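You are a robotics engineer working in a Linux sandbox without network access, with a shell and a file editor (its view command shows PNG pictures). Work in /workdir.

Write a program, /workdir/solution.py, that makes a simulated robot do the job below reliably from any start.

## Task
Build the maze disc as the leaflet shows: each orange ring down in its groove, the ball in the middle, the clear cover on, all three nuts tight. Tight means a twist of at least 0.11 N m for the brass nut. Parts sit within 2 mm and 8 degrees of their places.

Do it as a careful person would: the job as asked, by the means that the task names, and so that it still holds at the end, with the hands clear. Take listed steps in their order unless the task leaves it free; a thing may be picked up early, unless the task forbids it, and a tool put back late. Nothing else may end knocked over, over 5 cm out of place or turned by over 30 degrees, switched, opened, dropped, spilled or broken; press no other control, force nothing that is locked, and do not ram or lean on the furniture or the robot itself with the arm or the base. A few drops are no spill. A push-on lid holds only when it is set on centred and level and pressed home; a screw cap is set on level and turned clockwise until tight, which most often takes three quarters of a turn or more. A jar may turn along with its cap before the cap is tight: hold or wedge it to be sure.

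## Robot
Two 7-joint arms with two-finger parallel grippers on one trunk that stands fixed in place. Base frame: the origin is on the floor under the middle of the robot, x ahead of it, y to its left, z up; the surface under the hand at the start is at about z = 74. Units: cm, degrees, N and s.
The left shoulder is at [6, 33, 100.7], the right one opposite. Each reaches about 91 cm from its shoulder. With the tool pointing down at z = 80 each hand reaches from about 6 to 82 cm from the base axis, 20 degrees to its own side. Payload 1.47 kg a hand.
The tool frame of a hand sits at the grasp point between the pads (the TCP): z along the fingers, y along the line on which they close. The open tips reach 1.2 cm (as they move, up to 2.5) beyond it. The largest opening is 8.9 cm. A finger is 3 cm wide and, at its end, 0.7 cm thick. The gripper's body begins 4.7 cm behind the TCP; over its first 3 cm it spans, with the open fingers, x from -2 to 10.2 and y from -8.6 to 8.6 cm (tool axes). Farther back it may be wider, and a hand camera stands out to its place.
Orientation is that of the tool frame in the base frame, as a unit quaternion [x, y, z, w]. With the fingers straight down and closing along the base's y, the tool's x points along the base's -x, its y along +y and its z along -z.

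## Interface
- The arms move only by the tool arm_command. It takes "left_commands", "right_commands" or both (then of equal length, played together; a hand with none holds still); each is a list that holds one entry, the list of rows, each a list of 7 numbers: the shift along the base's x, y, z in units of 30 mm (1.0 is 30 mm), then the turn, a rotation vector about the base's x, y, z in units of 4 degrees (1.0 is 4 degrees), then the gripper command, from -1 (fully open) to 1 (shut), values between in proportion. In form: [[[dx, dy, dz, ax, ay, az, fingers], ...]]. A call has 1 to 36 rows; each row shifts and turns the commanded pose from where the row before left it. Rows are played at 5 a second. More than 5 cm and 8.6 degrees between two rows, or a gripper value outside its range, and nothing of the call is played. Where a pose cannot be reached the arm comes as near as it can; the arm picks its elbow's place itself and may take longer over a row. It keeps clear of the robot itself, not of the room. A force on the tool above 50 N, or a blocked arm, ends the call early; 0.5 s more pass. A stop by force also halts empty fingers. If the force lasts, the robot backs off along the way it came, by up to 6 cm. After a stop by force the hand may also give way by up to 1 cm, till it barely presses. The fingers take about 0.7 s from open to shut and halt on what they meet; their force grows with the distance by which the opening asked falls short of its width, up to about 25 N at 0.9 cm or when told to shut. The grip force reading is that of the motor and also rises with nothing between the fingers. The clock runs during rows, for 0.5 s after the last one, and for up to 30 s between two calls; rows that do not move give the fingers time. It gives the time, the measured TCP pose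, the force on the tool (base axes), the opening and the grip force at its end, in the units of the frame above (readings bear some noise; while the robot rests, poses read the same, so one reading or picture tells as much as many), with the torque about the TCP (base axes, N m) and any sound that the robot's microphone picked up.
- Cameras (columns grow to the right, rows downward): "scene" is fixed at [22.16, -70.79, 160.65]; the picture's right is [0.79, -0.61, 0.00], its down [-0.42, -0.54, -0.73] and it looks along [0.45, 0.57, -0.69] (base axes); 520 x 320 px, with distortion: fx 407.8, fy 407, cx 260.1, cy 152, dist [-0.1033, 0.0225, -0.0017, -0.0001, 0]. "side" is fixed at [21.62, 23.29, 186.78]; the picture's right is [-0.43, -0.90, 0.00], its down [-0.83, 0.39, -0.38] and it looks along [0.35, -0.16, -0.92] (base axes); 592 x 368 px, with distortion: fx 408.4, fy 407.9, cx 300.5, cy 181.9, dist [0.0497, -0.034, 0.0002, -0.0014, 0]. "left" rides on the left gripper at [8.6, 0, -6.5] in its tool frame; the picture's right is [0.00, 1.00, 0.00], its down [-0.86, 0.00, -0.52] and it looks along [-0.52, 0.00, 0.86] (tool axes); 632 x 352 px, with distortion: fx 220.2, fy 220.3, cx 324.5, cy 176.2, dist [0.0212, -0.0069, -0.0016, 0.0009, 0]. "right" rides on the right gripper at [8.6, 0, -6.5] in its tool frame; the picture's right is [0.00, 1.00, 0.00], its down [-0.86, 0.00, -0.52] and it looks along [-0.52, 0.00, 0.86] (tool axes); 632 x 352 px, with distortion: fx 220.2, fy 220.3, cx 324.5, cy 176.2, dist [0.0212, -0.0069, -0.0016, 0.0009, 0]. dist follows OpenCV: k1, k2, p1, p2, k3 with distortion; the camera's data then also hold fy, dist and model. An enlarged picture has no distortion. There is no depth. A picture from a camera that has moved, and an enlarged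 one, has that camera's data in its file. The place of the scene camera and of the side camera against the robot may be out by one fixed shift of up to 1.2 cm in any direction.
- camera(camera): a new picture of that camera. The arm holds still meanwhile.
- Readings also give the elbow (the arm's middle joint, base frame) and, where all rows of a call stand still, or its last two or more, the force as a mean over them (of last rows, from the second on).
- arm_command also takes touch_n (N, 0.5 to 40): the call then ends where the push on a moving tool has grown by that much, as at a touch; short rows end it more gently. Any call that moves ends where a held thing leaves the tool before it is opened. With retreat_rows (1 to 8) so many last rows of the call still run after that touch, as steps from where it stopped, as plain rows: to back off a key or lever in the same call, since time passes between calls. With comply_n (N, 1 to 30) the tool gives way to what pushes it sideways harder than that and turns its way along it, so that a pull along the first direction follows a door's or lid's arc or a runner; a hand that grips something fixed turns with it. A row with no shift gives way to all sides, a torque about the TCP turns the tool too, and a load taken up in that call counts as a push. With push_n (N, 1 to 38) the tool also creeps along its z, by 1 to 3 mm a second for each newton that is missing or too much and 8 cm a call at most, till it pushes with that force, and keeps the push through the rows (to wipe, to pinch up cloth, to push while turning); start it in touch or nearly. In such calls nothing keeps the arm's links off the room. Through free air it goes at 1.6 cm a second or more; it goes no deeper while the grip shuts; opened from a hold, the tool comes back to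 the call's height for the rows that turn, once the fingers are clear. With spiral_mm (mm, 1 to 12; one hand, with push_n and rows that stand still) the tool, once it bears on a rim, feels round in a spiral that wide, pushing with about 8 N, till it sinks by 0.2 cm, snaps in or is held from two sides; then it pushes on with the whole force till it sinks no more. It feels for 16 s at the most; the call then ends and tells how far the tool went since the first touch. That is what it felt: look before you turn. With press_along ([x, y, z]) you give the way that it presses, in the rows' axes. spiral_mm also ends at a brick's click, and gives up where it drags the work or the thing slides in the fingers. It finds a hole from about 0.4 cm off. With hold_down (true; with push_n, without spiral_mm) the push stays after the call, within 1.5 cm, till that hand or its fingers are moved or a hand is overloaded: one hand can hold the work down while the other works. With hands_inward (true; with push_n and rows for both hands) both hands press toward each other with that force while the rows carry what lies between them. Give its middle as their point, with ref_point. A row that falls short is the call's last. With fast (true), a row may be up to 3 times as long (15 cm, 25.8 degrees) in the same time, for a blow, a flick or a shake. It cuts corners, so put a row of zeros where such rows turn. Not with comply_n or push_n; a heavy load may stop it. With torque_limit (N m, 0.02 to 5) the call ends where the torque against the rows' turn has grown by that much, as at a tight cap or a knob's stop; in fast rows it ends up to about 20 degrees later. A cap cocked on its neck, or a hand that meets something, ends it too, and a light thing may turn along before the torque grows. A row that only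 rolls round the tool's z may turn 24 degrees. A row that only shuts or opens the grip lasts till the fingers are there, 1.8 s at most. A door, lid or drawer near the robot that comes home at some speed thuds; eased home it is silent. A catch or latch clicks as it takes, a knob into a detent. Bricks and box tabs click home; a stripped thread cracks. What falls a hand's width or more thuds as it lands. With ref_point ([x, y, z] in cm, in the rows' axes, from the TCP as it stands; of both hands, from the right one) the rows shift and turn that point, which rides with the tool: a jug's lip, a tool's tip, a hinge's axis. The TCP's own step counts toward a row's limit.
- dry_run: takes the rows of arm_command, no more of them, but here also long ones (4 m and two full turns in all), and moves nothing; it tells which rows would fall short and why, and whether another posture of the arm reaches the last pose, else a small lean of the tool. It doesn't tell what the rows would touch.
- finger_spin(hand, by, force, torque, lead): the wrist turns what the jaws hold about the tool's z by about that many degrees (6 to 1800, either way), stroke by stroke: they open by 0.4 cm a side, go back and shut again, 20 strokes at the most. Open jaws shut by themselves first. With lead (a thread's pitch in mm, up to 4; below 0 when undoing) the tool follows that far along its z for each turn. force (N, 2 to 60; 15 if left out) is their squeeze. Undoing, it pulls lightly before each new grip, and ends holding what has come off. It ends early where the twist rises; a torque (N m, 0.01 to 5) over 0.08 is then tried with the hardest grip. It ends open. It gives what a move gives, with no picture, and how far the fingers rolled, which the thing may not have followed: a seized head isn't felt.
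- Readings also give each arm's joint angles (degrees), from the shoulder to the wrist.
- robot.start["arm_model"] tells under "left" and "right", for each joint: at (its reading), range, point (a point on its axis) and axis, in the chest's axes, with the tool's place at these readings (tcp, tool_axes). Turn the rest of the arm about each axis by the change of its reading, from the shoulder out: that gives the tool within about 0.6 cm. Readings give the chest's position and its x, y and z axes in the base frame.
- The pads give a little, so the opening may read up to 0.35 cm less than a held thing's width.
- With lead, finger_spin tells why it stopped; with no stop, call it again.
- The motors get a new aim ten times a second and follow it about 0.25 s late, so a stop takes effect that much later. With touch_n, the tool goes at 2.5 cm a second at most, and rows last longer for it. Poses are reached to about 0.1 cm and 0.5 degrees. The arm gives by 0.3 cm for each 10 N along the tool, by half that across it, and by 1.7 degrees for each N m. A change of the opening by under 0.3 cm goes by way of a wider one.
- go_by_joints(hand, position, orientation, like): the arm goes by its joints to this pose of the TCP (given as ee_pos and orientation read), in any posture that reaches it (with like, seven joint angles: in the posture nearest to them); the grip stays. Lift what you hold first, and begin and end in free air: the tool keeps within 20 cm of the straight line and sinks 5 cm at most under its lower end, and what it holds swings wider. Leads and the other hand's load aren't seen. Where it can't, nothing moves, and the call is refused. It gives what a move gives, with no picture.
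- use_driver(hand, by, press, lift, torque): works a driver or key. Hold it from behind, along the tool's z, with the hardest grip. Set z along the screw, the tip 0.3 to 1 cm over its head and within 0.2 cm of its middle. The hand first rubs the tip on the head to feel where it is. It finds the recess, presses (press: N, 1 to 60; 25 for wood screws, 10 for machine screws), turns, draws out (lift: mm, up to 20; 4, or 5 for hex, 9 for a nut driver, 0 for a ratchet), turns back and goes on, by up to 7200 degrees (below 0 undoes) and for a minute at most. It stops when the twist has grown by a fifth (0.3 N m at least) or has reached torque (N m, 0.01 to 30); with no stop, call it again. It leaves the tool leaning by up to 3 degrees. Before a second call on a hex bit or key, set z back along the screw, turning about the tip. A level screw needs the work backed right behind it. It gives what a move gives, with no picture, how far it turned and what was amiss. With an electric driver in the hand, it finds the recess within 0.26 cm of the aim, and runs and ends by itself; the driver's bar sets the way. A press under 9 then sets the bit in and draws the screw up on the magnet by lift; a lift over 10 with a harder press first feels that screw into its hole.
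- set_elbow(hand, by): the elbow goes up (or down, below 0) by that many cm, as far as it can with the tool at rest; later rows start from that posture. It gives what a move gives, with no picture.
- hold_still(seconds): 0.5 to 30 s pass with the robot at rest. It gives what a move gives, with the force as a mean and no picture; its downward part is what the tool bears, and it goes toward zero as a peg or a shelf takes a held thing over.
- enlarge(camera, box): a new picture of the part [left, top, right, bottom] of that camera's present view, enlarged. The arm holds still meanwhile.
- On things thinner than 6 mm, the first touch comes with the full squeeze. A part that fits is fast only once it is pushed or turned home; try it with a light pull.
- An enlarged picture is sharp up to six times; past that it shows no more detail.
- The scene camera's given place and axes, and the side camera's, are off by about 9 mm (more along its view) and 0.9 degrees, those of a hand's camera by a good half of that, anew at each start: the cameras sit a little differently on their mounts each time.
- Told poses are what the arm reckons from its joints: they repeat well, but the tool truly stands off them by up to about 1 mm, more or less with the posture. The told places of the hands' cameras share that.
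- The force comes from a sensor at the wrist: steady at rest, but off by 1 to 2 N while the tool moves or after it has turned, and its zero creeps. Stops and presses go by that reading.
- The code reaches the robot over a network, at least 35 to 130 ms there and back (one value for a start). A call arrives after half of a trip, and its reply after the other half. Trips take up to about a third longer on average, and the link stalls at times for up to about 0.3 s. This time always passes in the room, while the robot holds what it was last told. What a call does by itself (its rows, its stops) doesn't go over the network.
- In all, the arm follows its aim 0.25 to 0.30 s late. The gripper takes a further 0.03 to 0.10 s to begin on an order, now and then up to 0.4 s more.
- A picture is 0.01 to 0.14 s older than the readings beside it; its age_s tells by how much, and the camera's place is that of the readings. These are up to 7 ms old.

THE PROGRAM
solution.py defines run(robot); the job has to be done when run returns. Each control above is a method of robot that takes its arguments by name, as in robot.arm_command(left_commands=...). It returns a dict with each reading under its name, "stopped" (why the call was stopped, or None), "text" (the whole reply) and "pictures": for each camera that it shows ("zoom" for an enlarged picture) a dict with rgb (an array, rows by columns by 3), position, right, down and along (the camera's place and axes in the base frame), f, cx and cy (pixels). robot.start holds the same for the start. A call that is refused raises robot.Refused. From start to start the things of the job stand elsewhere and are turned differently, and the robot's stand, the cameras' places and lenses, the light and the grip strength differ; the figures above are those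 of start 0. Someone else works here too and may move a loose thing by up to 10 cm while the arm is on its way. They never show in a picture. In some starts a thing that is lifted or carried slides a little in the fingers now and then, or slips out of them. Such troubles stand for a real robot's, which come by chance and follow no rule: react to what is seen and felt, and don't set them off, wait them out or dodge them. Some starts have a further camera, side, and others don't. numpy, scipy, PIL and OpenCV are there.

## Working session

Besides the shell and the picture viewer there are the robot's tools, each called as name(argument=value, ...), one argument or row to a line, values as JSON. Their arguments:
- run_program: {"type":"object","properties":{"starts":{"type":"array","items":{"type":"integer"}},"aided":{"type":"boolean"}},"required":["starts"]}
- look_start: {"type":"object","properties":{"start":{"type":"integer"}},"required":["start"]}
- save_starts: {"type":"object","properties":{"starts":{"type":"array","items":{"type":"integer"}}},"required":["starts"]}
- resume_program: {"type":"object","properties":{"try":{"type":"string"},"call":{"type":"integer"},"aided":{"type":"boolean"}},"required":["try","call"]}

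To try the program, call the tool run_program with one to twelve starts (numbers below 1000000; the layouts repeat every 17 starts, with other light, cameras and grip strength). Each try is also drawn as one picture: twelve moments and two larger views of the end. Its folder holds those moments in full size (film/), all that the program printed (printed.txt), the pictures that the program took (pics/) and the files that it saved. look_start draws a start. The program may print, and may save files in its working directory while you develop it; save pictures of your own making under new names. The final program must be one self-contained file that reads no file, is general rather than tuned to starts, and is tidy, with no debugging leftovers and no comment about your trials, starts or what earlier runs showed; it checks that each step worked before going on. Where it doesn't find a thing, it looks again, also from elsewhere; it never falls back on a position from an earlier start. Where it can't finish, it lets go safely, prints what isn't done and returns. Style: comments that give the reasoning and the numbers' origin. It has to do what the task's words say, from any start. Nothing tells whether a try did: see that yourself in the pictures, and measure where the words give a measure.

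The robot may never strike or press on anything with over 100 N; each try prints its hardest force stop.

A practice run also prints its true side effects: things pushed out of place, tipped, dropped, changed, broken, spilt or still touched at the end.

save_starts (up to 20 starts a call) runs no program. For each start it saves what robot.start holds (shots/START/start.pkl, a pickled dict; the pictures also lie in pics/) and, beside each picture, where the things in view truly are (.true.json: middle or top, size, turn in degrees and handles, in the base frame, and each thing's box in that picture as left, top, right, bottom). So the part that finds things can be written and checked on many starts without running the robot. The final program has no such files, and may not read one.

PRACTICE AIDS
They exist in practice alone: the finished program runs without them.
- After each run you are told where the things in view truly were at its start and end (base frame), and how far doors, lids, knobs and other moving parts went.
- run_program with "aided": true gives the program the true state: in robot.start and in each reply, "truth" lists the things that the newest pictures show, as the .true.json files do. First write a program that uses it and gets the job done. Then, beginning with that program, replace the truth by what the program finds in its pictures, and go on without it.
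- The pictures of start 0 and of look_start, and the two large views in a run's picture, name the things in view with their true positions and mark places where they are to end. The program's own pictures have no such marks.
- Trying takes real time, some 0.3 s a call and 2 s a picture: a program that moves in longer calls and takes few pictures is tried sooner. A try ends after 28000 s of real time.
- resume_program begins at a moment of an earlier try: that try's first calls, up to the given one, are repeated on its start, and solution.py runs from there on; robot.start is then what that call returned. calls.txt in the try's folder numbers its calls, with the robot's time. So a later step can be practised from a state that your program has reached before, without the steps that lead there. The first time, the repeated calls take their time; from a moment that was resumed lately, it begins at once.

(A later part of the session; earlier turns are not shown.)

```bash
cd /workdir && cat src/30_shapes.py src/35_parts.py
```

```text
# ------------------------------------------------------------------------------- shapes
def segment(a, b, count):
    """Points along a straight edge, clear of its ends, with their tangents."""
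    a, b = np.array(a, float), np.array(b, float)
    points = a + np.linspace(0.2, 0.8, count)[:, None] * (b - a)
    return points, np.tile((b - a) / np.linalg.norm(b - a), (count, 1))


def around(centre, radius, height=0.0):
    """Points that enclose an upright cylinder standing on centre."""
    circle = centre + radius * radial(np.arange(0.0, 360.0, 20.0))
    return np.vstack([circle, circle + height * UP])


def arc(radius, z, first=0.0, last=360.0, spacing=0.25):
    """Points along a level arc, with their outward directions."""
    count = max(int(np.radians(last - first) * radius / spacing), 24)
    out = radial(first + (np.arange(count) + 0.5) * (last - first) / count)
    return radius * out + z * UP, out


@dataclass
class Grip:
    """A way to hold a part."""
    hand: Pose            # the tool in the part's frame
    lean: float
    opening: float        # of the fingers on the way down
    width: float          # of what they close on
    cost: float = 0.0

    @property
    def narrow(self):
        """The opening between the rings. The gripper makes a change under 0.3 cm by way of a wider one."""
        return self.width + 0.4

    def fits(self, opening):
        """Whether shut fingers at this opening hold the part. The pads give by up to 0.35 cm."""
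        return max(self.width - 0.4, 0.2) < opening < self.width + 0.3


def grip_at(point, depth, yaw, lean, opening, width, cost=0.0, ground=0.0):
    """A grip whose pads hold point (in the part's frame) depth cm behind their tips.

    A leaning finger's lower corner leads by up to 1.5 cm, half its width, times the lean's
    sine; the point is then taken nearer to that corner, which stays 0.15 cm over ground.
    """
    sine, cosine = abs(np.sin(np.radians(lean))), np.cos(np.radians(lean))
    aside = min(0.8, 3 * sine)
    depth = min(depth, (point[2] - ground - 0.15 - (1.5 - aside) * sine) / cosine)
    hand = Pose.tool(point, yaw, lean)
    held = np.array([np.sign(lean) * aside, 0.0, fingertip(width) - depth])
    return Grip(hand.shifted(-hand.R @ held), lean, opening, width, cost + abs(lean) / 10)


class Part:
    """A loose part. Its frame has the origin in the middle of its foot.

    Each kind tells its name, its extent (a radius), its height, its seats in the dish's frame,
    its solids (upright tubes: x, y, inner and outer radius, top) and its grips.
    """
    pose = None           # where it was last seen
    home = None           # where it last lay outside the dish
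    missing = True        # it has not been seen yet, or not since it was found gone
    fitted = False
    failed_grips = ()     # hand poses from which it could not be taken
    leeway = (0.6, 8.0)   # cm and degrees by which it may sit off in the fingers and still go in

    def outline(self, pose, margin):
        return around(pose.p, self.extent + margin, self.height)

    def gauge(self, arm, held, rings):
        """Its pose in the tool frame, within about 1 cm of held, or None. These rings may lie behind it."""
        view = arm.look_at(self.outline(arm.pose @ held, 1.0)).without(rings)
        pose = self.measure_aloft(view, view.tool @ held)
        return pose and view.tool.inverse() @ pose

    def shows_at(self, view, pose):
        """Whether its edges are within about half a millimetre of where this pose has them."""
        share = fit_pose(self.edges, [view], pose, FREE / 1000, (0.12,))[1]
        print("    shows at", share)  #D
        return share > 0.6


class Ring(Part):
    """One maze ring; its x runs through its gap."""

    def __init__(self, name, radius, gap, fin, bridge, bridge_width):
        self.name, self.radius, self.gap, self.fin = name, radius, gap, fin
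        self.bridge, self.bridge_width = bridge, bridge_width
        self.inner, self.outer = radius - RING_WALL / 2, radius + RING_WALL / 2
        self.extent, self.height = self.outer + FIN_LENGTH, RING_HEIGHT
        self.seats = [Pose.level(-GROOVE_DEPTH * UP, bridge)]
        self.solids = [(0, 0, self.inner, self.outer, RING_HEIGHT)] + [
            (*r * radial(fin)[:2], 0, 0.2, RING_HEIGHT) for r in self.outer + np.array([0.3, 0.7, 1.1])]

        lines = []
        for r in (self.inner, self.outer):
            for z in (0.0, RING_HEIGHT):
                points, out = arc(r, z, gap / 2 + 1, 359 - gap / 2)
                lines.append((points, np.cross(UP, out)))
        for end in radial(np.array([gap / 2, -gap / 2])):
            for r in (self.inner, self.outer):
                lines.append(segment(r * end, r * end + RING_HEIGHT * UP, 8))
            for z in (0.0, RING_HEIGHT):
                lines.append(segment(self.inner * end + z * UP, self.outer * end + z * UP, 4))
        # The fin stands on the dish's floor, so it ends a groove's depth above the ring's foot.
        out, side = radial(fin), radial(fin + 90) * FIN_WIDTH / 2
        outline = np.array([self.radius * out + side, self.extent * out + side,
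                            self.extent * out - side, self.radius * out - side])
        low, high = outline + GROOVE_DEPTH * UP, outline + RING_HEIGHT * UP
        for a, b in ((low[0], low[1]), (low[3], low[2]), (high[0], high[1]), (high[3], high[2]),
                     (low[1], high[1]), (low[2], high[2])):
            lines.append(segment(a, b, 6))
        self.points, self.tangents = (np.vstack(part) for part in zip(*lines))

        ribs = radial(np.linspace(gap / 2, 360 - gap / 2, 49))
        ribs = np.stack([r * ribs + z * UP for r in (self.inner, self.outer)
                         for z in (0.0, RING_HEIGHT)], axis=1)
        self.blocks = np.vstack([np.hstack([ribs[:-1], ribs[1:]]), [np.vstack([low, high])]])

    def silhouette(self, view, pose):
        mask = np.zeros((view.height, view.width), np.uint8)
        for corners in np.round(view.project(pose(self.blocks)) * 8).astype(np.int32):
            cv2.fillConvexPoly(mask, cv2.convexHull(corners), 1, shift=3)
        return mask

    def edges(self, view, pose, reach, lowest=-1.0):
        """Only the outline counts: creases between faces show or not as the light falls."""
        uv, normals = across(view, pose, self.points, self.tangents)
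        mask = self.silhouette(view, pose)
        inward = pick(mask, uv + 2 * normals, 0.0) - pick(mask, uv - 2 * normals, 0.0)
        normals = normals * np.sign(inward)[:, None]
        keep = (abs(inward) > 0.6) & (self.points[:, 2] > lowest)
        # A wide search must not stop at a crease; a narrow one wants the unclipped, unbiased edge.
        image = 60 * cv2.blur(view.orange(), (3, 3)) if reach > 0.16 else view.redness()
        return find_edges(view, image, pose, self.points[keep], uv[keep], normals[keep], reach, least=4.0)

    def upper_edges(self, view, pose, reach):
        """For a ring that may stand in its groove, which hides its foot."""
        return self.edges(view, pose, reach, lowest=2 * GROOVE_DEPTH)

    def grips(self, lean):
        """By the wall, one finger inside, or across the ring if that fits between the fingers."""
        grips = []
        for angle in np.arange(0.0, 360.0, 10.0):
            if self.outer < FULL_OPENING / 2 - 0.5:
                # Both pads need wall under them, and neither may sweep the fin.
                off_gap = abs(wrap(angle, 180)) - self.gap / 2
                off_fin = abs(wrap(angle - self.fin, 180)) - np.degrees(np.arctan2(1.7, self.outer))
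                # The fingers thicken behind their tips: 0.8 cm deep they just fit inside the next ring.
                if min(off_gap, off_fin) > 14:
                    grips.append(grip_at(1.4 * UP, 0.4, angle + 90, lean, min(2 * self.outer + 1.2, FULL_OPENING),
                                         2 * self.outer, 10 / min(off_gap, off_fin)))
            if self.inner > 3:
                spare = min(abs(wrap(angle)) - self.gap / 2, abs(wrap(angle - self.fin))) - np.degrees(2.2 / self.radius)
                # The flat inner pad bridges the curve: its corners, 1.5 cm out, touch first.
                width = self.outer - np.sqrt(self.inner ** 2 - 1.4 ** 2)
                if spare > 0:
                    grips += [grip_at((self.outer - width / 2) * radial(angle) + 1.3 * UP, 0.55, angle + side,
                                      lean, width + 1.2, width, 3 / (spare + 3) + 3 * (self.inner < 4))
                              for side in (90, -90)]
        return grips

    def wall_seen(self, view, points):
        """0 to 1 where a wall could stand on these foot points: its foot and its top are orange."""
        orange = view.orange()
        return np.minimum(view.sample(orange, points, 0.0), view.sample(orange, points + RING_HEIGHT * UP, 0.0))

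    def spot(self, view, grid, step):
        """Rough poses of this ring standing on the grid's plane."""
        wall = self.wall_seen(view, grid)
        score = (blur(wall, band(self.inner + 0.05, self.outer - 0.05, step))
                 - blur(wall, band(self.outer + 0.4, self.outer + 0.9, step))
                 - blur(wall, band(max(self.inner - 0.9, 0), self.inner - 0.4, step)))
        return [self.turned(view, Pose.level(grid[index])) for index in peaks(score, 0.35, 3 / step, 2)]

    def measure(self, view, near):
        """Its pose within about 2 cm of near, flat or else tilted, or None."""
        starts = self.spot(view, level_grid(near.p, self.outer + 3, 0.1, near.p[2]), 0.1)[:1]
        for start, sigma in [(start, ON_TABLE) for start in starts] + [(start, FREE) for start in starts + [near]]:
            pose, share = fit_pose(self.edges, [view], start, sigma, (0.5, 0.25, 0.12, 0.08))
            print("      ring share", share)  #D
            if share > 0.7:
                return pose
        return None

    def measure_aloft(self, view, near):
        pose, share = fit_pose(self.edges, [view], near, FREE, (1.0, 0.5, 0.25, 0.12, 0.08))
        print("      ring aloft share", share)  #D
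        return pose if share > 0.7 else None

    def turned(self, view, pose):
        """pose, turned about its axis so that gap and fin lie where the picture has them."""
        orange, yaws = view.orange(), np.arange(0.0, 360.0, 1.0)[:, None]

        def seen(radius, angles):
            feet = radius * radial(yaws + angles)
            both = [view.sample(orange, pose(feet + z * UP), 0.5) for z in (GROOVE_DEPTH + 0.1, RING_HEIGHT - 0.1)]
            hidden = view.hides(pose(feet + RING_HEIGHT / 2 * UP))
            return np.where(hidden, 0.5, np.minimum(*both)).mean(axis=1)

        beside = np.degrees(np.array([0.3, 0.6, 0.9]) / self.radius) + self.gap / 2
        fin_at = self.outer + FIN_LENGTH * np.array([0.4, 0.6, 0.8])
        score = (seen(self.radius, np.r_[beside, -beside]) - seen(self.radius, self.gap * np.linspace(-0.4, 0.4, 7))
                 + 0.7 * np.mean([seen(r, np.array([self.fin])) for r in fin_at], axis=0))
        return pose @ Pose.level((0, 0, 0), yaws[ndimage.gaussian_filter1d(score, 1, mode="wrap").argmax(), 0])


# In the leaflet's order. The angles: the gap's width, the fin's place from the gap, and the
# place and width of the bridge in the ring's groove.
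RINGS = (Ring("largest ring", 7.3, 12.3, -100.0, 70.0, 11.6),
         Ring("large ring", 5.4, 17.0, -175.0, -70.0, 15.8),
         Ring("small ring", 3.5, 27.0, 70.0, 160.0, 25.0),
         Ring("smallest ring", 1.6, 67.3, -140.0, 0.0, 62.0))


class Dish:
    """The dish's edges, each with the direction in which the green lies beside it, and its solids."""
    solids = [(0, 0, 0, FIXTURE_RADIUS, 0.0), (0, 0, *RIM_RADII, RIM_HEIGHT)] + [
        (*STUD_RADIUS * radial(angle)[:2], 0, 0.25, STUD_TOP) for angle in STUD_ANGLES]

    def __init__(self):
        lines = []
        for ring in RINGS:
            half = ring.bridge_width / 2
            for sign in (-1, 1):
                # Inside the smallest ring the floor is sunk for the ball.
                if sign > 0 or ring is not RINGS[-1]:
                    points, out = arc(ring.radius + sign * GROOVE_WIDTH / 2, 0.0,
                                      ring.bridge + half + 3, ring.bridge - half + 357)
                    lines.append((points, sign * out))
                end = ring.bridge + sign * half
                points, _ = segment(ring.inner * radial(end), ring.outer * radial(end), 8)
                lines.append((points, np.tile(radial(end - sign * 90), (8, 1))))
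        for radius, sign in zip(RIM_RADII, (1, -1)):
            points, out = arc(radius, RIM_HEIGHT, spacing=0.35)
            lines.append((points, sign * out))
        self.points, self.greenward = (np.vstack(part) for part in zip(*lines))

    def edges(self, view, pose, reach):
        uv, normals = across(view, pose, self.points, np.cross(UP, self.greenward))
        green = view.project(pose(self.points + 0.01 * self.greenward)) - uv
        normals = normals * np.sign((green * normals).sum(axis=1))[:, None]
        # The rim's edges are sharp only on the side away from the camera.
        eye = pose.inverse()(view.pose.p)
        far = ((eye - self.points) * self.points)[:, :2].sum(axis=1) < 0
        keep = (self.points[:, 2] == 0) | far
        return find_edges(view, view.dish_light(), pose, self.points[keep], uv[keep], normals[keep],
                          reach, least=4.0)


DISH = Dish()


def specks(view, grid, step):
    """Places where something small lies on the bare table: a nut, the ball or neither."""
    rough = view.sample(view.roughness(), grid + BALL_RADIUS * UP, 0.0)
    bare = view.sample(view.bare(), grid, 0.0)
    score = (ndimage.gaussian_filter(rough, 0.7 / step)
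             - 2 * blur(np.minimum(rough, 0.03), band(1.9, 2.6, step)))
    score[(blur(bare, band(1.9, 2.6, step)) < 0.45) | view.hides(grid)] = 0
    return [Pose.level(grid[index]) for index in peaks(score, 0.006, 4 / step, 12)]


class Ball(Part):
    name, extent, height = "ball", BALL_RADIUS, 2 * BALL_RADIUS
    # Where it is let go: the fingertips, 0.25 cm over its foot, just clear the smallest ring.
    seats = [Pose.level((RIM_HEIGHT - 0.05) * UP, yaw) for yaw in range(0, 360, 30)]
    leeway = (0.12, 180.0)
    solids = [(0, 0, 0, BALL_RADIUS, height)]

    def grips(self, lean):
        return [grip_at(BALL_RADIUS * UP, 0.35, yaw, lean, 2.6, 2 * BALL_RADIUS) for yaw in range(0, 360, 15)]

    def sight(self, view, near, within):
        """The ball's middle, shifted across the line of sight to where its outline is, and how well that shows."""
        middle, step = near(BALL_RADIUS * UP), 0.02 + within / 200
        facing = Pose(middle, turn(swing(UP, (view.pose.p - middle) / np.linalg.norm(view.pose.p - middle))))
        flat = level_grid((0, 0), within + 1, step, 0.0)
        return best_of(circle_score(view, facing(flat), step, BALL_RADIUS), facing(flat), apart(flat, (0, 0)) < within)

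    def measure(self, view, near):
        middle, share = self.sight(view, near, 2.0)
        middle = view.on_plane(view.project(middle), near.p[2] + BALL_RADIUS)[0]
        print("      ball share", share)  #D
        return Pose(middle - BALL_RADIUS * UP, near.R) if share > 0.5 else None

    def measure_aloft(self, view, near):
        """The pads hide its sides, so less of its outline shows. How far off it is doesn't show at all."""
        middle, share = self.sight(view, near, 0.8)
        print("      ball aloft share", share)  #D
        return near.shifted(middle - near(BALL_RADIUS * UP)) if share > 0.25 else None

    def shows_at(self, view, pose):
        seen = self.measure_aloft(view, pose)
        print("    shows at", seen and (seen.p - pose.p) * 10)  #D
        return seen is not None and np.linalg.norm(seen.p - pose.p) < 0.07


class Nut(Part):
    extent, height = NUT_RADIUS, NUT_HEIGHT
    solids = [(0, 0, 0, NUT_RADIUS, NUT_HEIGHT)]
    leeway = (0.15, 3.0)      # the wrist has to roll about the nut's own axis

    def __init__(self, name, angle):
        self.name, self.stud = name, STUD_RADIUS * radial(angle) + STUD_TOP * UP
        foot = STUD_RADIUS * radial(angle) + (RIM_HEIGHT + COVER_THICKNESS) * UP
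        self.seats = [Pose.level(foot, yaw) for yaw in range(0, 360, 30)]

    def grips(self, lean):
        return [grip_at(1.0 * UP, 0.5, yaw, lean, 3.2, 2 * NUT_RADIUS) for yaw in range(0, 360, 15)]

    def edges(self, view, pose, reach):
        """The bore and the rim of the flat top, which may be lighter or darker than what is behind."""
        points, out = (np.vstack(part) for part in zip(arc(NUT_BORE, NUT_HEIGHT), arc(NUT_FACE, NUT_HEIGHT, spacing=0.1)))
        uv, normals = across(view, pose, points, np.cross(UP, out))
        return find_edges(view, view.rgb, pose, points, uv, normals, reach, least=4.0)

    def sight(self, view, near, within):
        """near, shifted in the plane of its top to where face and bore match best, and how well."""
        step = 0.025
        flat = level_grid((0, 0), within + 1.2, step, 0.0)
        grid = near(flat + NUT_HEIGHT * UP)
        score = np.minimum(circle_score(view, grid, step, NUT_BORE), circle_score(view, grid, step, NUT_FACE) + 0.2)
        shift, share = best_of(score, flat, apart(flat, (0, 0)) < within)
        return near.shifted(near.R @ shift), share

    def measure(self, view, near):
        pose, share = self.sight(view, Pose.level(near.p, near.yaw), 2.0)
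        print("      nut share", share)  #D
        return fit_pose(self.edges, [view], pose, ON_TABLE * NO_YAW, (0.06,))[0] if share > 0.55 else None

    def measure_aloft(self, view, near):
        """Its pose at any height and tilt, which the size and shape of its top tell, or None."""
        pose, share = fit_pose(self.edges, [view], self.sight(view, near, 1.0)[0], FREE * NO_YAW, (0.2, 0.12, 0.06, 0.04))
        print("      nut aloft share", share)  #D
        return pose if share > 0.7 else None


class Cover(Part):
    """The clear cover. Once its faint holes have been found, its x runs through one of them."""
    name, extent, height = "cover", COVER_RADII[1], KNOB_TOP
    seats = [Pose.level(RIM_HEIGHT * UP, angle) for angle in STUD_ANGLES]
    solids = [(0, 0, 0, extent, COVER_THICKNESS), (0, 0, 0, KNOB_RADIUS, KNOB_TOP)]

    def grips(self, lean):
        return [grip_at(1.2 * UP, 0.55, yaw, lean, 4.2, 2 * KNOB_RADIUS, ground=COVER_THICKNESS)
                for yaw in range(0, 360, 15)]

    def edges(self, view, pose, reach):
        """Both sides of the opaque edge, which is bluer than the table and than the clear middle."""
        eye = pose.inverse()(view.pose.p)
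        inner, outer = (arc(radius, COVER_THICKNESS, spacing=0.4) for radius in COVER_RADII)
        # Where the camera is beyond the edge, its outline is the lower corner.
        outer[0][outer[1] @ eye > COVER_RADII[1], 2] = 0.0
        points, bluer = np.vstack([inner[0], outer[0]]), np.vstack([inner[1], -outer[1]])
        uv, normals = across(view, pose, points, np.cross(UP, bluer))
        normals *= np.sign(((view.project(pose(points + 0.01 * bluer)) - uv) * normals).sum(axis=1))[:, None]
        return find_edges(view, 300 * view.tint(2, 0), pose, points, uv, normals, reach, least=2.0)

    def knob_score(self, view, grid, step):
        """How much darker than its surroundings a disc of the knob's size is, 0 to 1."""
        light = view.sample(view.brightness(), grid, 255.0)
        return 1 - blur(light, band(0, 0.9, step)) / (blur(light, band(2.2, 3.0, step)) + 1)

    def spot(self, view, grid, step):
        """A disc that hazes the table blue, around a dark knob. It lies about 1 cm up, on its rest."""
        haze = np.clip(view.sample(view.tint(2, 0), grid + UP, 0.0), 0, 0.05) * ~view.hides(grid + UP) / 0.05
        disc = blur(haze, band(2.5, 9.5, step)) - blur(haze, band(11, 13, step))
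        knob = self.knob_score(view, grid + 2 * UP, step) * (disc > 0.3) * ~view.hides(grid + 2 * UP)
        return [Pose.level(grid[index] + UP) for index in peaks(knob * disc, 0.1, 8 / step, 2)]

    def measure(self, view, near):
        """Its pose but for the turn. It may hang off its rest, tilted by some 7 degrees."""
        grid = level_grid(near.p, 5.5, 0.1, near.p[2] + 1.1)
        knob, darkness = best_of(self.knob_score(view, grid, 0.1), grid, (apart(grid, near.p) < 2.5) & ~view.hides(grid))
        start = Pose(knob - 1.1 * UP, near.R)
        pose, share = fit_pose(self.edges, [view], start, 1.5 * FREE * NO_YAW, (1.2, 0.8, 0.4, 0.2, 0.1))
        print("      cover", darkness, share, pose.p, pose.tilt)  #D
        return pose if darkness > 0.2 and share > 0.5 else None

    def measure_aloft(self, view, near):
        pose, share = fit_pose(self.edges, [view], near, FREE * NO_YAW, (1.2, 0.6, 0.3, 0.15, 0.1))
        print("      cover aloft share", share)  #D
        return pose if share > 0.6 else None

    def hole_scores(self, view, pose, angles):
        """How well a hole's upper and lower edge match at each of these angles, 0 to 1."""
        step, middle = 0.03, (angles[0] + angles[-1]) / 2
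        stretch = pose @ Pose.level(STUD_RADIUS * radial(middle), middle)
        places = stretch.inverse()(pose(STUD_RADIUS * radial(angles)))[:, :2]
        half = np.round((abs(places).max(axis=0) + 0.7) / step)
        score = sum(circle_score(view, stretch(level_grid((0, 0), half * step, step, z)), step, HOLE_RADIUS)
                    for z in (0.0, COVER_THICKNESS)) / 2
        # The pose may be off by half a millimetre toward the middle or away from it.
        score = ndimage.maximum_filter1d(score, 5, axis=0)
        return pick(score, (places / step + half)[:, ::-1])

    def gauge(self, arm, held, rings):
        """The turn is found too. To each side of the fingers the camera sees a third of the rim, and so one hole."""
        held = super().gauge(arm, held, rings)
        if held is None:
            return None
        lens = bearing(held.inverse()(CAMERA_AT))
        turns = np.arange(0.0, 120.0, 0.1)
        total = np.zeros(len(turns))
        for first in round(lens) + np.array([30, 70, 110, -70, -110, -150]):
            angles = first + np.arange(0.0, 40.0, 0.1)
            view = arm.look_at(*[around(place, 0.9) for place in (arm.pose @ held)(STUD_RADIUS * radial(angles[::21]))])
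            # Grain and reflections alone score up to about 0.2.
            total[np.round(angles * 10).astype(int) % len(turns)] += np.maximum(self.hole_scores(view, view.tool @ held, angles) - 0.2, 0)
        total = ndimage.gaussian_filter1d(total, 3, mode="wrap")
        best = turns[total.argmax()]
        print("      holes", best, total.max(), total[abs(wrap(turns - best, 120)) > 3].max())  #D
        sure = total.max() > 0.15 + 1.5 * total[abs(wrap(turns - best, 120)) > 3].max()
        return held @ Pose.level((0, 0, 0), best) if sure else None


def find_stud(view, place):
    """Where a stud's flat end shows within 3 mm of place, or None."""
    grid = level_grid(place, 0.6, 0.015, place[2])
    tip, share = best_of(circle_score(view, grid, 0.015, STUD_TIP), grid, apart(grid, place) < 0.3)
    print("      stud", (tip - place) * 10, share)  #D
    return tip if share > 0.55 else None
```

```bash
cd /workdir && cat src/40_arm.py src/50_dish.py src/60_bench.py
```

```text
# --------------------------------------------------------------------------------- arms
class Link:
    """The connection to the robot; it keeps the newest readings."""

    def __init__(self, robot):
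        self.robot, self.readings = robot, robot.start

    def call(self, control, **arguments):
        try:
            reply = getattr(self.robot, control)(**arguments)
        except self.robot.Refused as refusal:
            raise Trouble(f"{control} was refused: {refusal}") from refusal
        if "left_ee_pos" in reply:
            self.readings = reply
        return reply


class Arm:
    """One arm with its gripper and camera.

    Every move counts from the measured pose, so repeating it takes out the servo's error.
    """

    def __init__(self, link, side):
        self.link, self.side = link, side
        self.sign = 1 if side == "left" else -1
        start = link.robot.start
        self.shoulder = (np.array(start["chest position"])
                         + np.array(start["arm_model"][side]["point"][0]) @ np.array(start["chest axes"]))
        self.lens = View(start["pictures"][side])
        self.mount = np.zeros(6)
        self.fingers = -1.0       # the gripper command
        self.load = None

    def reading(self, name):
        return self.link.readings[f"{self.side}_{name}"]

    @property
    def pose(self):
        return Pose(np.array(self.reading("ee_pos")),
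                    Rotation.from_quat(self.reading("orientation")).as_matrix())

    @property
    def opening(self):
        return self.reading("finger_gap")

    # ---- what it can reach
    def slack(self, pose):
        """How many cm the arm could stretch beyond this pose."""
        axis = pose.R[:, 2]
        out = pose.p - WRIST_BACK * axis - self.shoulder
        aside = out - (out @ axis) * axis
        return ARM_STRETCH - np.linalg.norm(out - WRIST_ASIDE * aside / np.linalg.norm(aside))

    def yaw_for(self, point, winding):
        return bearing(point - self.shoulder) + self.sign * winding

    def winding(self, pose):
        """The wrist's roll, 0 to 360, from the camera facing the shoulder. Its stops lie at both ends."""
        return self.sign * (bearing(-upright(pose.R)[:, 0]) - bearing(pose.p - self.shoulder)) % 360

    def wound(self):
        """The present winding. Near the stops only the last joint tells which end it is at."""
        last_joint = self.reading("joint angles")[6] + 180
        return last_joint + wrap(self.winding(self.pose) - last_joint)

    def facing(self, point, distance, winding, lean=0.0):
        """The tool pose that puts point on the camera's axis, that far from the lens."""
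        pose = Pose.tool(point, self.yaw_for(point, winding), lean)
        return pose.shifted(-pose.R @ (CAMERA_AT + distance * CAMERA_AXES[:, 2]))

    # ---- moving
    def path(self, start, wound, target, step):
        """Poses from start to target, step cm and 8 degrees apart at most (a row allows 8.6).

        The wrist rolls the way that stays off its stops. The line bends around the shoulder,
        where the arm would have to fold so far that its elbow swings over.
        """
        leans = [turn_vector(upright(pose.R).T @ pose.R) for pose in (start, target)]
        roll, length = self.winding(target) - wound, np.linalg.norm(target.p - start.p)
        nearest = min(48, apart(start.p, self.shoulder), apart(target.p, self.shoulder))
        degrees = abs(roll) + np.linalg.norm(leans[1] - leans[0]) + 1.2 * np.degrees(length / nearest)
        count, poses = int(np.ceil(max(length / step, degrees / 8, 1))), []
        for share in np.arange(1, count + 1) / count:
            p = start.p + share * (target.p - start.p)
            p = p + max(nearest - apart(p, self.shoulder), 0) * radial(bearing(p - self.shoulder))
            down = Pose.tool(p, self.yaw_for(p, wound + share * roll))
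            poses.append(Pose(p, down.R @ turn(leans[0] + share * (leans[1] - leans[0]))))
        return poses

    def play(self, steps, **options):
        """Play steps of six numbers, in cm and degrees. Returns why they ended early, or None."""
        rows = [[*map(float, np.divide(step, [3, 3, 3, 4, 4, 4])), self.fingers] for step in steps]
        for first in range(0, len(rows), 36):
            reply = self.link.call("arm_command", **{f"{self.side}_commands": [rows[first:first + 36]]}, **options)
            why = reply["stopped"] or next((f"{key}: {reply[key]}" for key in reply if "out of reach" in key), None)
            if why:
                return why
        return None

    def go(self, *targets, step=3.0):
        """Move through the targets. The arm follows 0.3 s late, so it rests for two rows at each."""
        poses, wound = [self.pose], self.wound()
        for target in targets:
            if target is targets[-1] or np.linalg.norm(poses[-1].error_to(target)) > 0.3:
                poses += self.path(poses[-1], wound, target, step) + [target] * 2
                wound = self.winding(target)
        why = self.play([before.error_to(after) for before, after in zip(poses, poses[1:-1])])
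        if why or np.linalg.norm(self.pose.p - targets[-1].p) > 1.0:
            raise Trouble(f"the {self.side} hand did not get to its aim ({why})")

    def settle(self, target):
        """Go to target as exactly as the readings show: to 0.3 mm and 0.2 degrees."""
        errors = []  #D
        for _ in range(6):
            self.go(target, step=1.0)
            error = self.pose.error_to(target)
            errors.append(f"{10*np.linalg.norm(error[:3]):.2f}/{np.linalg.norm(error[3:]):.2f}")  #D
            if np.linalg.norm(error[:3]) < 0.03 and np.linalg.norm(error[3:]) < 0.2:
                break
        print("      settle", *errors)  #D

    def advance(self, depth, newtons, step=0.2):
        """Creep along the fingers by depth, or till something pushes back. True if something did."""
        count = int(np.ceil(depth / step))
        why = self.play([[*depth / count * self.pose.R[:, 2], 0, 0, 0]] * count, touch_n=newtons)
        if why and "as much as was asked" not in why:
            raise Trouble(f"the {self.side} hand was stopped ({why})")
        return why is not None

    def set_fingers(self, opening, wait=True):
        """Without waiting, they move during the next rows."""
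        self.fingers = float(np.clip(1 - 2 * opening / FULL_OPENING, -1, 1))
        if wait:
            self.play(np.zeros((3, 6)))

    def raise_elbow(self):
        """Bring the elbow back over the line from shoulder to hand, where all joints have room."""
        pose = self.pose
        like = [-self.sign * bearing(pose.p - self.shoulder), 20, 0, 100, 0, 70, self.wound() - 180]
        with contextlib.suppress(Trouble):      # refused: the arm can go on as it is
            self.link.call("go_by_joints", hand=self.side, position=pose.p.tolist(),
                           orientation=self.reading("orientation"), like=[float(angle) for angle in like])

    # ---- seeing
    def look(self):
        picture = self.link.call("camera", camera=self.side)["pictures"][self.side]
        return View(picture, self.mount, self.opening)

    def look_at(self, *points):
        """A picture enlarged (six times at most: more shows no more) to just hold these points."""
        self.lens.told = self.pose @ Pose(CAMERA_AT, CAMERA_AXES)
        self.lens.set_mount(self.mount)
        size = np.array([self.lens.width, self.lens.height])
        uv = np.clip(self.lens.project(np.vstack(points)), 0, size)
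        share = max(((uv.max(axis=0) - uv.min(axis=0)) / size).max(), 1 / 6)
        if share > 0.9:
            return self.look()
        half = share * size / 2
        middle = np.clip((uv.max(axis=0) + uv.min(axis=0)) / 2, half, size - half)
        box = [int(round(side)) for side in (*middle - half, *middle + half)]
        picture = self.link.call("enlarge", camera=self.side, box=box)["pictures"]["zoom"]
        return View(picture, self.mount, self.opening)


# ------------------------------------------------------------------- the dish, calibration
def spot_dish(view, floor):
    """The middle of the best green disc of the dish's size, and how well it matches (0 to 1)."""
    step = 0.4
    grid = level_grid((58, 0), (32, 60), step, floor + RIM_HEIGHT / 2)
    green = view.sample(view.greenness() / (view.brightness() + 20), grid, 0.0) > 0.2
    score = blur(green, band(0, 9.5, step)) - blur(green, band(11.5, 14, step))
    best = np.unravel_index(score.argmax(), score.shape)
    return np.r_[grid[best][:2], floor], score[best]


def align_dish(view, near):
    """The dish's level pose in one close view, from the pattern of grooves and bridges.

    An uncalibrated camera may be nearer or farther than told, so heights are tried too.
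    """
    step, light = 0.08, view.dish_light()
    pattern = sum(band(r.outer + 0.1, r.outer + 0.5, step, 8.2) + band(r.inner - 0.5, r.inner - 0.1, step, 8.2)
                  - 2 * band(r.inner, r.outer, step, 8.2) for r in RINGS)
    tries = []
    for rise in np.arange(-3.0, 3.1, 0.3):
        grid = level_grid(near, 12, step, near[2] + rise)
        score = np.where(apart(grid, near) < 4, blur(view.sample(light, grid, 100.0), pattern), -np.inf)
        tries.append((score.max(), grid[np.unravel_index(score.argmax(), score.shape)]))
    centre = max(tries, key=lambda entry: entry[0])[1]
    yaws, offsets = np.arange(0.0, 360.0, 0.5), np.linspace(-0.5, 0.5, 11)
    bridges = sum(view.sample(light, centre + ring.radius * radial(
        yaws[:, None] + ring.bridge + ring.bridge_width * offsets), 0.0).mean(axis=1) for ring in RINGS)
    return Pose.level(centre, yaws[bridges.argmax()])


def calibrate(views, dish, dish_sigma):
    """Find a camera's mount and the dish's level pose together, from views of the empty dish.

    Rolling the wrist between the views tells the two apart. The mount's sigma is the
    robot's stated error. Returns the mount, the dish and the share of edges that fit.
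    """
    sigma = np.r_[np.full(6, 0.8), dish_sigma]
    seen = [fit_pose(DISH.edges, [view], align_dish(view, dish.p), FREE, (0.3, 0.2, 0.1))[0] for view in views]
    sets = [DISH.edges(view, pose, 0.08) for view, pose in zip(views, seen)]
    start = Pose.level(dish.p, seen[0].yaw) if dish_sigma[3] > 1 else dish

    def unpack(x):
        return x[:6], start.nudged(np.r_[x[6:9], 0, 0, x[9]])

    def residuals(x):
        mount, pose = unpack(x)
        misfits = []
        for edges in sets:
            edges.view.set_mount(mount)
            # A view's errors come from the arm's posture (0.5 mm), so its points count as few.
            misfits.append(edges.misfit(pose) / 0.05 * np.sqrt(12 / max(len(edges.points), 12)))
        return np.r_[np.concatenate(misfits), x / sigma]

    x = least_squares(residuals, np.zeros(10), loss="soft_l1", f_scale=1.0).x
    residuals(x)
    mount, pose = unpack(x)
    share = sum((abs(e.misfit(pose)) < 0.12).sum() for e in sets) / max(sum(e.sought for e in sets), 1)
    return mount, pose, share


# ---------------------------------------------------------------------------- the bench
def hand_points(opening):
    """Points on the outside of the hand, in the tool frame."""
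    fingers = [[x, side * (opening / 2 + y), fingertip(opening) - z] for x in np.linspace(-1.5, 1.5, 11)
               for side in (-1, 1) for y, z in ((0, 0), (0.35, 0), (0.7, 0), (1.3, 1.3), (3.6, 3.8))]
    body = [[x, y, -4.7] for x in np.linspace(-2, 10.2, 7) for y in np.linspace(-8.6, 8.6, 9)]
    return np.vstack([fingers, body, around(CAMERA_AT, 3.5, 1.5), around(-20 * UP, 8)])


class Bench:
    """What is known of the table and of the things on it."""
    CELL = 0.5
    HALF_AREA = (32.0, 56.0)      # around the dish; beyond it are the table's edges and another kit

    def __init__(self):
        self.rings = [copy.copy(ring) for ring in RINGS]
        self.ball, self.cover = Ball(), Cover()
        self.nuts = [Nut(f"nut {number}", angle) for number, angle in enumerate(STUD_ANGLES, 1)]
        self.parts = [*self.rings, self.ball, self.cover, *self.nuts]
        self.table = TABLE_GUESS
        self.dish = self.cells = self.bare = None

    def set_dish(self, dish):
        self.dish, self.table = dish, dish.p[2] - FLOOR_HEIGHT
        self.cells = level_grid(dish.p, self.HALF_AREA, self.CELL, self.table)
        self.bare = np.zeros(self.cells.shape[:2], bool)

    @property
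    def level(self):
        """The TCP's height on its way: fingers and load, 3.5 cm lower, clear studs and knob (4.9 cm)."""
        return self.table + 9.5

    @property
    def clear_x(self):
        """Up to here the hand may roll as it likes: with the largest ring it sweeps 16 cm, and at
        that height the leaflet has leaned back by 4."""
        return self.dish.p[0] + LEAFLET_FOOT - 13 if self.dish else np.inf

    def over(self, hand):
        """The hand, drawn back along its fingers to the height at which it travels."""
        return hand.backed(max(self.level - hand.p[2], 0) / -hand.R[2, 2])

    def in_dish(self, point):
        return apart(point, self.dish.p) < RIM_RADII[1]

    def ground(self, point):
        """The height at which something would lie at that point."""
        if not self.in_dish(point):
            return self.table
        return self.dish.p[2] + self.cover.fitted * (RIM_HEIGHT + COVER_THICKNESS)

    def others(self, part):
        return [other for other in self.parts if other is not part and not other.missing]

    def rings_beside(self, part):
        return [(ring, ring.pose) for ring in self.others(part) if ring in self.rings]

    def gaps(self, points, part=None):
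        """The distance of each point from the dish, the leaflet and all known parts but this one."""
        things = [(self.dish, DISH.solids)] + [(other.pose, other.solids) for other in self.others(part)]
        centres = np.array([pose([x, y, top]) for pose, solids in things for x, y, _, _, top in solids])
        inner, outer = np.array([solid[2:4] for _, solids in things for solid in solids]).T
        radius = apart(points[:, None], centres)
        tubes = np.hypot(np.maximum(np.maximum(inner - radius, radius - outer), 0),
                         np.maximum(points[:, 2:] - centres[:, 2], 0))
        x, y, z = (points - [*self.dish.p[:2], self.table]).T
        leaflet = np.hypot(np.maximum(abs(y) - LEAFLET_HALF_WIDTH, 0),
                           np.maximum(LEAFLET_FOOT + LEAFLET_RUN * z - x, 0) / np.hypot(1, LEAFLET_RUN))
        return np.minimum(tubes.min(axis=1), leaflet)

    def note_bare(self, view, centre, radius):
        seen = (apart(self.cells, centre) < radius) & view.shows(self.cells, 3) & ~view.hides(self.cells)
        self.bare[seen] = view.sample(view.bare(), self.cells, 0.0)[seen] > 0.5

    def free_places(self, part):
        """Places 2 cm apart where the part and the fingers fit on bare table, and the room to spare."""
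        room = self.CELL * ndimage.distance_transform_edt(np.pad(ndimage.median_filter(self.bare, 3), 1))[1:-1, 1:-1]
        for other in self.others(part):
            room = np.minimum(room, apart(self.cells, other.pose.p) - other.extent)
        cells, spare = self.cells[::4, ::4], room[::4, ::4] - max(part.extent + 1.5, 4.0)
        free = (spare >= 0) & (cells[..., 0] <= self.clear_x)
        return cells[free], spare[free]
```

```bash
cd /workdir && cat src/70_hands.py
```

```text
# ---------------------------------------------------------------- finding and handling
@dataclass
class Load:
    part: Part
    grip: Grip
    held: Pose            # the part in the tool frame


def cheapest(options):
    """The rest of the (cost, ...) tuple with the least cost, or None if all cost infinitely much."""
    best = min(options, key=lambda option: option[0], default=(np.inf,))
    return best[1:] if np.isfinite(best[0]) else None


class Hands:
    """Both arms at the bench: how they get about, find a part, pick it up and put it down."""

    def __init__(self, robot):
        self.link, self.bench = Link(robot), Bench()
        self.arms = [Arm(self.link, side) for side in ("left", "right")]
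        self.builder = None

    # ---- getting about
    def travel(self, arm, target):
        """Draw back, cross at a safe height and come down to target. The other arm makes way first."""
        for other in self.arms:
            if other is not arm:
                self.park(other)
        self.cross(arm, target)

    def cross(self, arm, target):
        bench = self.bench
        ends = [bench.over(arm.pose), bench.over(target)]
        # Near the leaflet the hand only moves straight toward it or away from it.
        leave, arrive = (end.shifted([min(bench.clear_x - end.p[0], 0), 0, 0]) for end in ends)
        if arm.load is None and abs(arm.reading("joint angles")[2]) > 35:
            # A move by joints may sink by 5 cm.
            arm.go(ends[0], leave, leave.at_height(max(leave.p[2], bench.level + 7)))
            arm.raise_elbow()
            arm.go(arrive, ends[1], target)
        elif np.linalg.norm(ends[0].error_to(ends[1]) / [1, 1, 1, 5, 5, 5]) < 2:
            arm.go(*ends, target)
        else:
            arm.go(ends[0], leave, arrive, ends[1], target)

    def park(self, arm):
        """Out to its own side, beyond the other arm's reach, and far enough out not to fold up."""
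        place = arm.shoulder + [34, 32 * arm.sign, 0]
        if apart(arm.pose.p, place) > 2:
            self.cross(arm, Pose.tool(place, arm.yaw_for(place, 30)))

    def nearest_arm(self, point):
        return min(self.arms, key=lambda arm: apart(arm.shoulder, point))

    def strain(self, arm, hand, opening, part=None):
        """How awkward a hand pose is: a few units, or infinite if it is out of reach or blocked."""
        slack, winding = min(arm.slack(hand), arm.slack(self.bench.over(hand))), arm.winding(hand)
        # The last joint stops 5 degrees short of a full turn, and the elbow's place adds up to 17.
        if slack < 0.5 or abs(winding - 180) > 158:
            return np.inf
        gap = self.bench.gaps(hand(hand_points(opening)), part).min()
        return 3 / (slack + 0.5) + ((winding - 180) / 140) ** 4 + 0.5 / gap if gap > 0.08 else np.inf

    def look_down(self, arm, point, distance):
        """Bring the camera straight over point, or as near to that as the arm and the leaflet allow."""
        arm.set_fingers(FULL_OPENING, wait=False)
        for back in range(0, 40, 4):
            below = point + back * radial(bearing(arm.shoulder - point))
            # Fingers slanting inward suit near places, fingers slanting outward far ones.
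            poses = [arm.facing(below, distance, winding, -CAMERA_SLANT) for winding in (25, 180)]
            best = cheapest((abs(arm.slack(pose) - 15), pose) for pose in poses if arm.slack(pose) > 3
                            and self.bench.gaps(pose(hand_points(FULL_OPENING))).min() > 1.5)
            if best:
                return self.travel(arm, *best)
        raise Trouble("the camera cannot get over the table")

    # ---- finding
    def scan(self, point, distance=30.0):
        """Look at the table within 20 cm of point, and note what is bare and which missing parts are there."""
        bench, arm, step = self.bench, self.nearest_arm(point), 0.15
        self.look_down(arm, np.r_[point[:2], bench.table], distance)
        view = arm.look()
        bench.note_bare(view, point, 28)
        grid = level_grid(point, 30, step, bench.table)

        def worth_a_look(poses):
            return [pose for pose in poses if (abs(pose.p - point)[:2] < 20).all()
                    and (abs(pose.p - bench.dish.p)[:2] < bench.HALF_AREA).all()]

        for part in (*bench.rings, bench.cover):
            for pose in worth_a_look(part.spot(view, grid, step) if part.missing else []):
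                if part.missing:
                    self.identify(arm, [part], pose)
        for pose in worth_a_look(specks(view, grid, step)):
            small = [part for part in (*bench.nuts, bench.ball) if part.missing]
            if small and bench.gaps(pose.p[None])[0] > 0.8:
                self.identify(arm, small, pose)

    def identify(self, arm, parts, near):
        """Take a close look at near, and tell whether one of these parts lies there."""
        view = arm.look_at(parts[0].outline(near, 2.5)).without(self.bench.rings_beside(None))
        for part in {type(part): part for part in reversed(parts)}.values():
            pose = part.measure(view, near)
            print("    identify", part.name, near.p, pose and (pose.p, round(pose.yaw, 1), round(pose.tilt, 1)))  #D
            if pose and not any(type(other) is type(part) and other not in self.bench.rings
                                and apart(other.pose.p, pose.p) < 1.5 for other in self.bench.others(part)):
                part.pose, part.missing = pose, False
                return

    def stations(self, xs, ys):
        return [self.bench.dish.p + [x, y, 0] for y in ys for x in xs]

    def survey(self):
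        """One pass over the whole table, in tiles of 28 by 24 cm that each picture overlaps well."""
        for point in self.stations([-14], (-12, 12, 36)) + self.stations([14], (36, 12, -12, -36)) + self.stations([-14], [-36]):
            self.scan(point)

    def search(self, part):
        """Look where it last was, then all around, and then again from nearer and from in between."""
        last = (part.pose or self.bench.dish).p
        passes = [([last], 30), (self.stations((-14, 14), (-36, -12, 12, 36)), 30),
                  (self.stations((-24, 0, 24), (-48, -24, 0, 24, 48)), 22)]
        for points, distance in passes:
            for point in sorted(points, key=lambda point: apart(point, last)):
                self.scan(point, distance)
                if not part.missing:
                    return
        raise Hopeless(f"the {part.name} is nowhere to be seen")

    # ---- planning
    def opening_for(self, grip, pose):
        return grip.narrow if self.bench.in_dish(pose.p) else grip.opening

    def taking_cost(self, arm, part, pose, grip):
        hand = pose @ grip.hand
        failures = sum(np.linalg.norm(hand.error_to(failed) / [2, 2, 2, 25, 25, 25]) < 1 for failed in part.failed_grips)
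        return grip.cost + 5 * failures + self.strain(arm, hand, self.opening_for(grip, pose), part)

    def seat_for(self, part, grip, hand):
        """The cost of the builder's best way to put the part in (hand is in the part's frame), and that seat."""
        seats = [self.bench.dish @ seat for seat in part.seats]
        return min(((self.strain(self.builder, seat @ hand, grip.narrow, part), seat) for seat in seats),
                   key=lambda option: option[0])

    def straight_way(self, part, pose):
        """The builder and its best grip from straight above that serves at the seat too, or None."""
        costs = [(self.taking_cost(self.builder, part, pose, grip), grip) for grip in part.grips(0)]
        return cheapest((cost + self.seat_for(part, grip, grip.hand)[0], self.builder, grip)
                        for cost, grip in costs if np.isfinite(cost))

    def any_way(self, part):
        """The best arm and grip to pick the part up at all. Leaning 40 degrees adds 15 cm of reach."""
        return cheapest((self.taking_cost(arm, part, part.pose, grip), arm, grip) for arm in self.arms
                        for lean in (0, -10, -20, -30, -40, 10, 20) for grip in part.grips(lean))

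    def resting_place(self, arm):
        """A free place for the arm's load, from which the builder can take it, or None."""
        part, grip = arm.load.part, arm.load.grip
        now = arm.pose @ arm.load.held
        places, spare = self.bench.free_places(part)
        costs = (apart(places, now.p) / 20 + 3 / (spare + 1) + abs(apart(places, self.builder.shoulder) - 56) / 6
                 + np.maximum(48 - apart(places, arm.shoulder), 0) / 3)
        poses = (Pose.level(place, now.yaw + bearing(place - arm.shoulder) - bearing(now.p - arm.shoulder) + roll)
                 for place in places[np.argsort(costs)] for roll in (0, 40, -40))
        reached = (pose for pose in poses if self.strain(arm, pose @ grip.hand, grip.opening, part) < 4)
        return next((pose for pose in itertools.islice(reached, 60) if self.straight_way(part, pose)), None)

    # ---- picking up and putting down
    def fetch(self, part):
        """End with the builder holding the part from straight above."""
        for _ in range(10):
            if part.missing:
                self.search(part)
            way = self.straight_way(part, part.pose)
            if way:
                if self.take(part, *way):
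                    return
                continue
            # It has to be moved first. Parts have left the table since it was last seen.
            shoulder = self.builder.shoulder
            self.scan(shoulder + 56 * radial(bearing(part.pose.p - shoulder)))
            way = self.any_way(part)
            if not way:
                raise Hopeless(f"no hand can get at the {part.name}")
            if self.take(part, *way):
                place = self.resting_place(way[0])
                if not place:
                    raise Trouble(f"there is no free place for the {part.name}")
                self.put_down(way[0], place)
        raise Trouble(f"the {part.name} is never where it was seen")

    def take(self, part, arm, grip):
        """Pick the part up. False if the last look shows it elsewhere, which needs a new plan."""
        bench, planned = self.bench, part.pose @ grip.hand
        print(f"  take {part.name} {arm.side} at {planned.p} lean {grip.lean} winding {arm.winding(planned):.0f} slack {arm.slack(planned):.1f} t={self.link.readings['clock']}")  #D
        arm.set_fingers(self.opening_for(grip, part.pose), wait=False)
        self.travel(arm, bench.over(planned))
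        pose = part.measure(arm.look_at(part.outline(part.pose, 2.5)).without(bench.rings_beside(part)), part.pose)
        print("    look", pose and (pose.p, round(pose.yaw, 1), round(pose.tilt, 1), (pose.p - part.pose.p) * 10), np.array(arm.reading("joint angles")))  #D
        if pose is None:
            part.missing = True
            return False
        part.pose, hand = pose, pose @ grip.hand
        if not bench.in_dish(pose.p):
            part.home = pose
        if np.linalg.norm(hand.error_to(planned) / [1, 1, 1, 6, 6, 6]) > 1:
            return False

        # No grip is deeper than 1.3 cm, so the fingers are still over the part when they line up.
        arm.settle(hand.backed(1.5))
        blocked = arm.advance(1.5, newtons=4, step=0.4)
        if not blocked:
            arm.settle(hand)
            before = arm.pose
            arm.set_fingers(0)
        print("    grip", blocked, arm.opening, grip.width, arm.reading("grip_force"), arm.pose.error_to(hand)[:3] * 10)  #D
        if blocked or not grip.fits(arm.opening):
            part.failed_grips += (hand,)
            arm.set_fingers(self.opening_for(grip, pose))
            raise Trouble(f"the fingers {'met something on their way to' if blocked else 'did not close on'} the {part.name}")
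        # The fingers centre the part between them.
        held = before.inverse() @ pose
        held.p[1] = grip.hand.inverse().p[1]
        arm.load = Load(part, grip, held)
        arm.go(bench.over(arm.pose), step=1.5)
        return True

    def put_down(self, arm, pose):
        print("  put down", arm.load.part.name, pose.p, round(pose.yaw))  #D
        self.travel(arm, (pose @ arm.load.held.inverse()).backed(2.0))
        arm.advance(2.6, newtons=3)
        part = arm.load.part
        self.let_go(arm, arm.load.grip.opening)
        part.pose = part.home = pose

    def let_go(self, arm, opening):
        """Open and draw back. A hand that pressed springs aside as it opens, so it lines up again first."""
        arm.load.part.pose, rest = arm.pose @ arm.load.held, arm.pose
        arm.load = None
        arm.set_fingers(opening)
        arm.settle(rest.backed(0.1))
        arm.go(self.bench.over(arm.pose), step=1.0)

    def recover(self):
        """After a trouble, end with both hands empty and raised."""
        for arm in self.arms:
            if arm.load and not arm.load.grip.fits(arm.opening):
                part, fell_from = arm.load.part, (arm.pose @ arm.load.held).p
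                part.pose, part.missing = Pose.level([*fell_from[:2], self.bench.ground(fell_from)]), True
                arm.load = None
            arm.go(self.bench.over(arm.pose), step=1.0)
            if arm.load:
                part = arm.load.part
                taken = any(apart(other.pose.p, part.home.p) < other.extent + part.extent for other in self.bench.others(part))
                self.put_down(arm, (taken and self.resting_place(arm)) or part.home)
```

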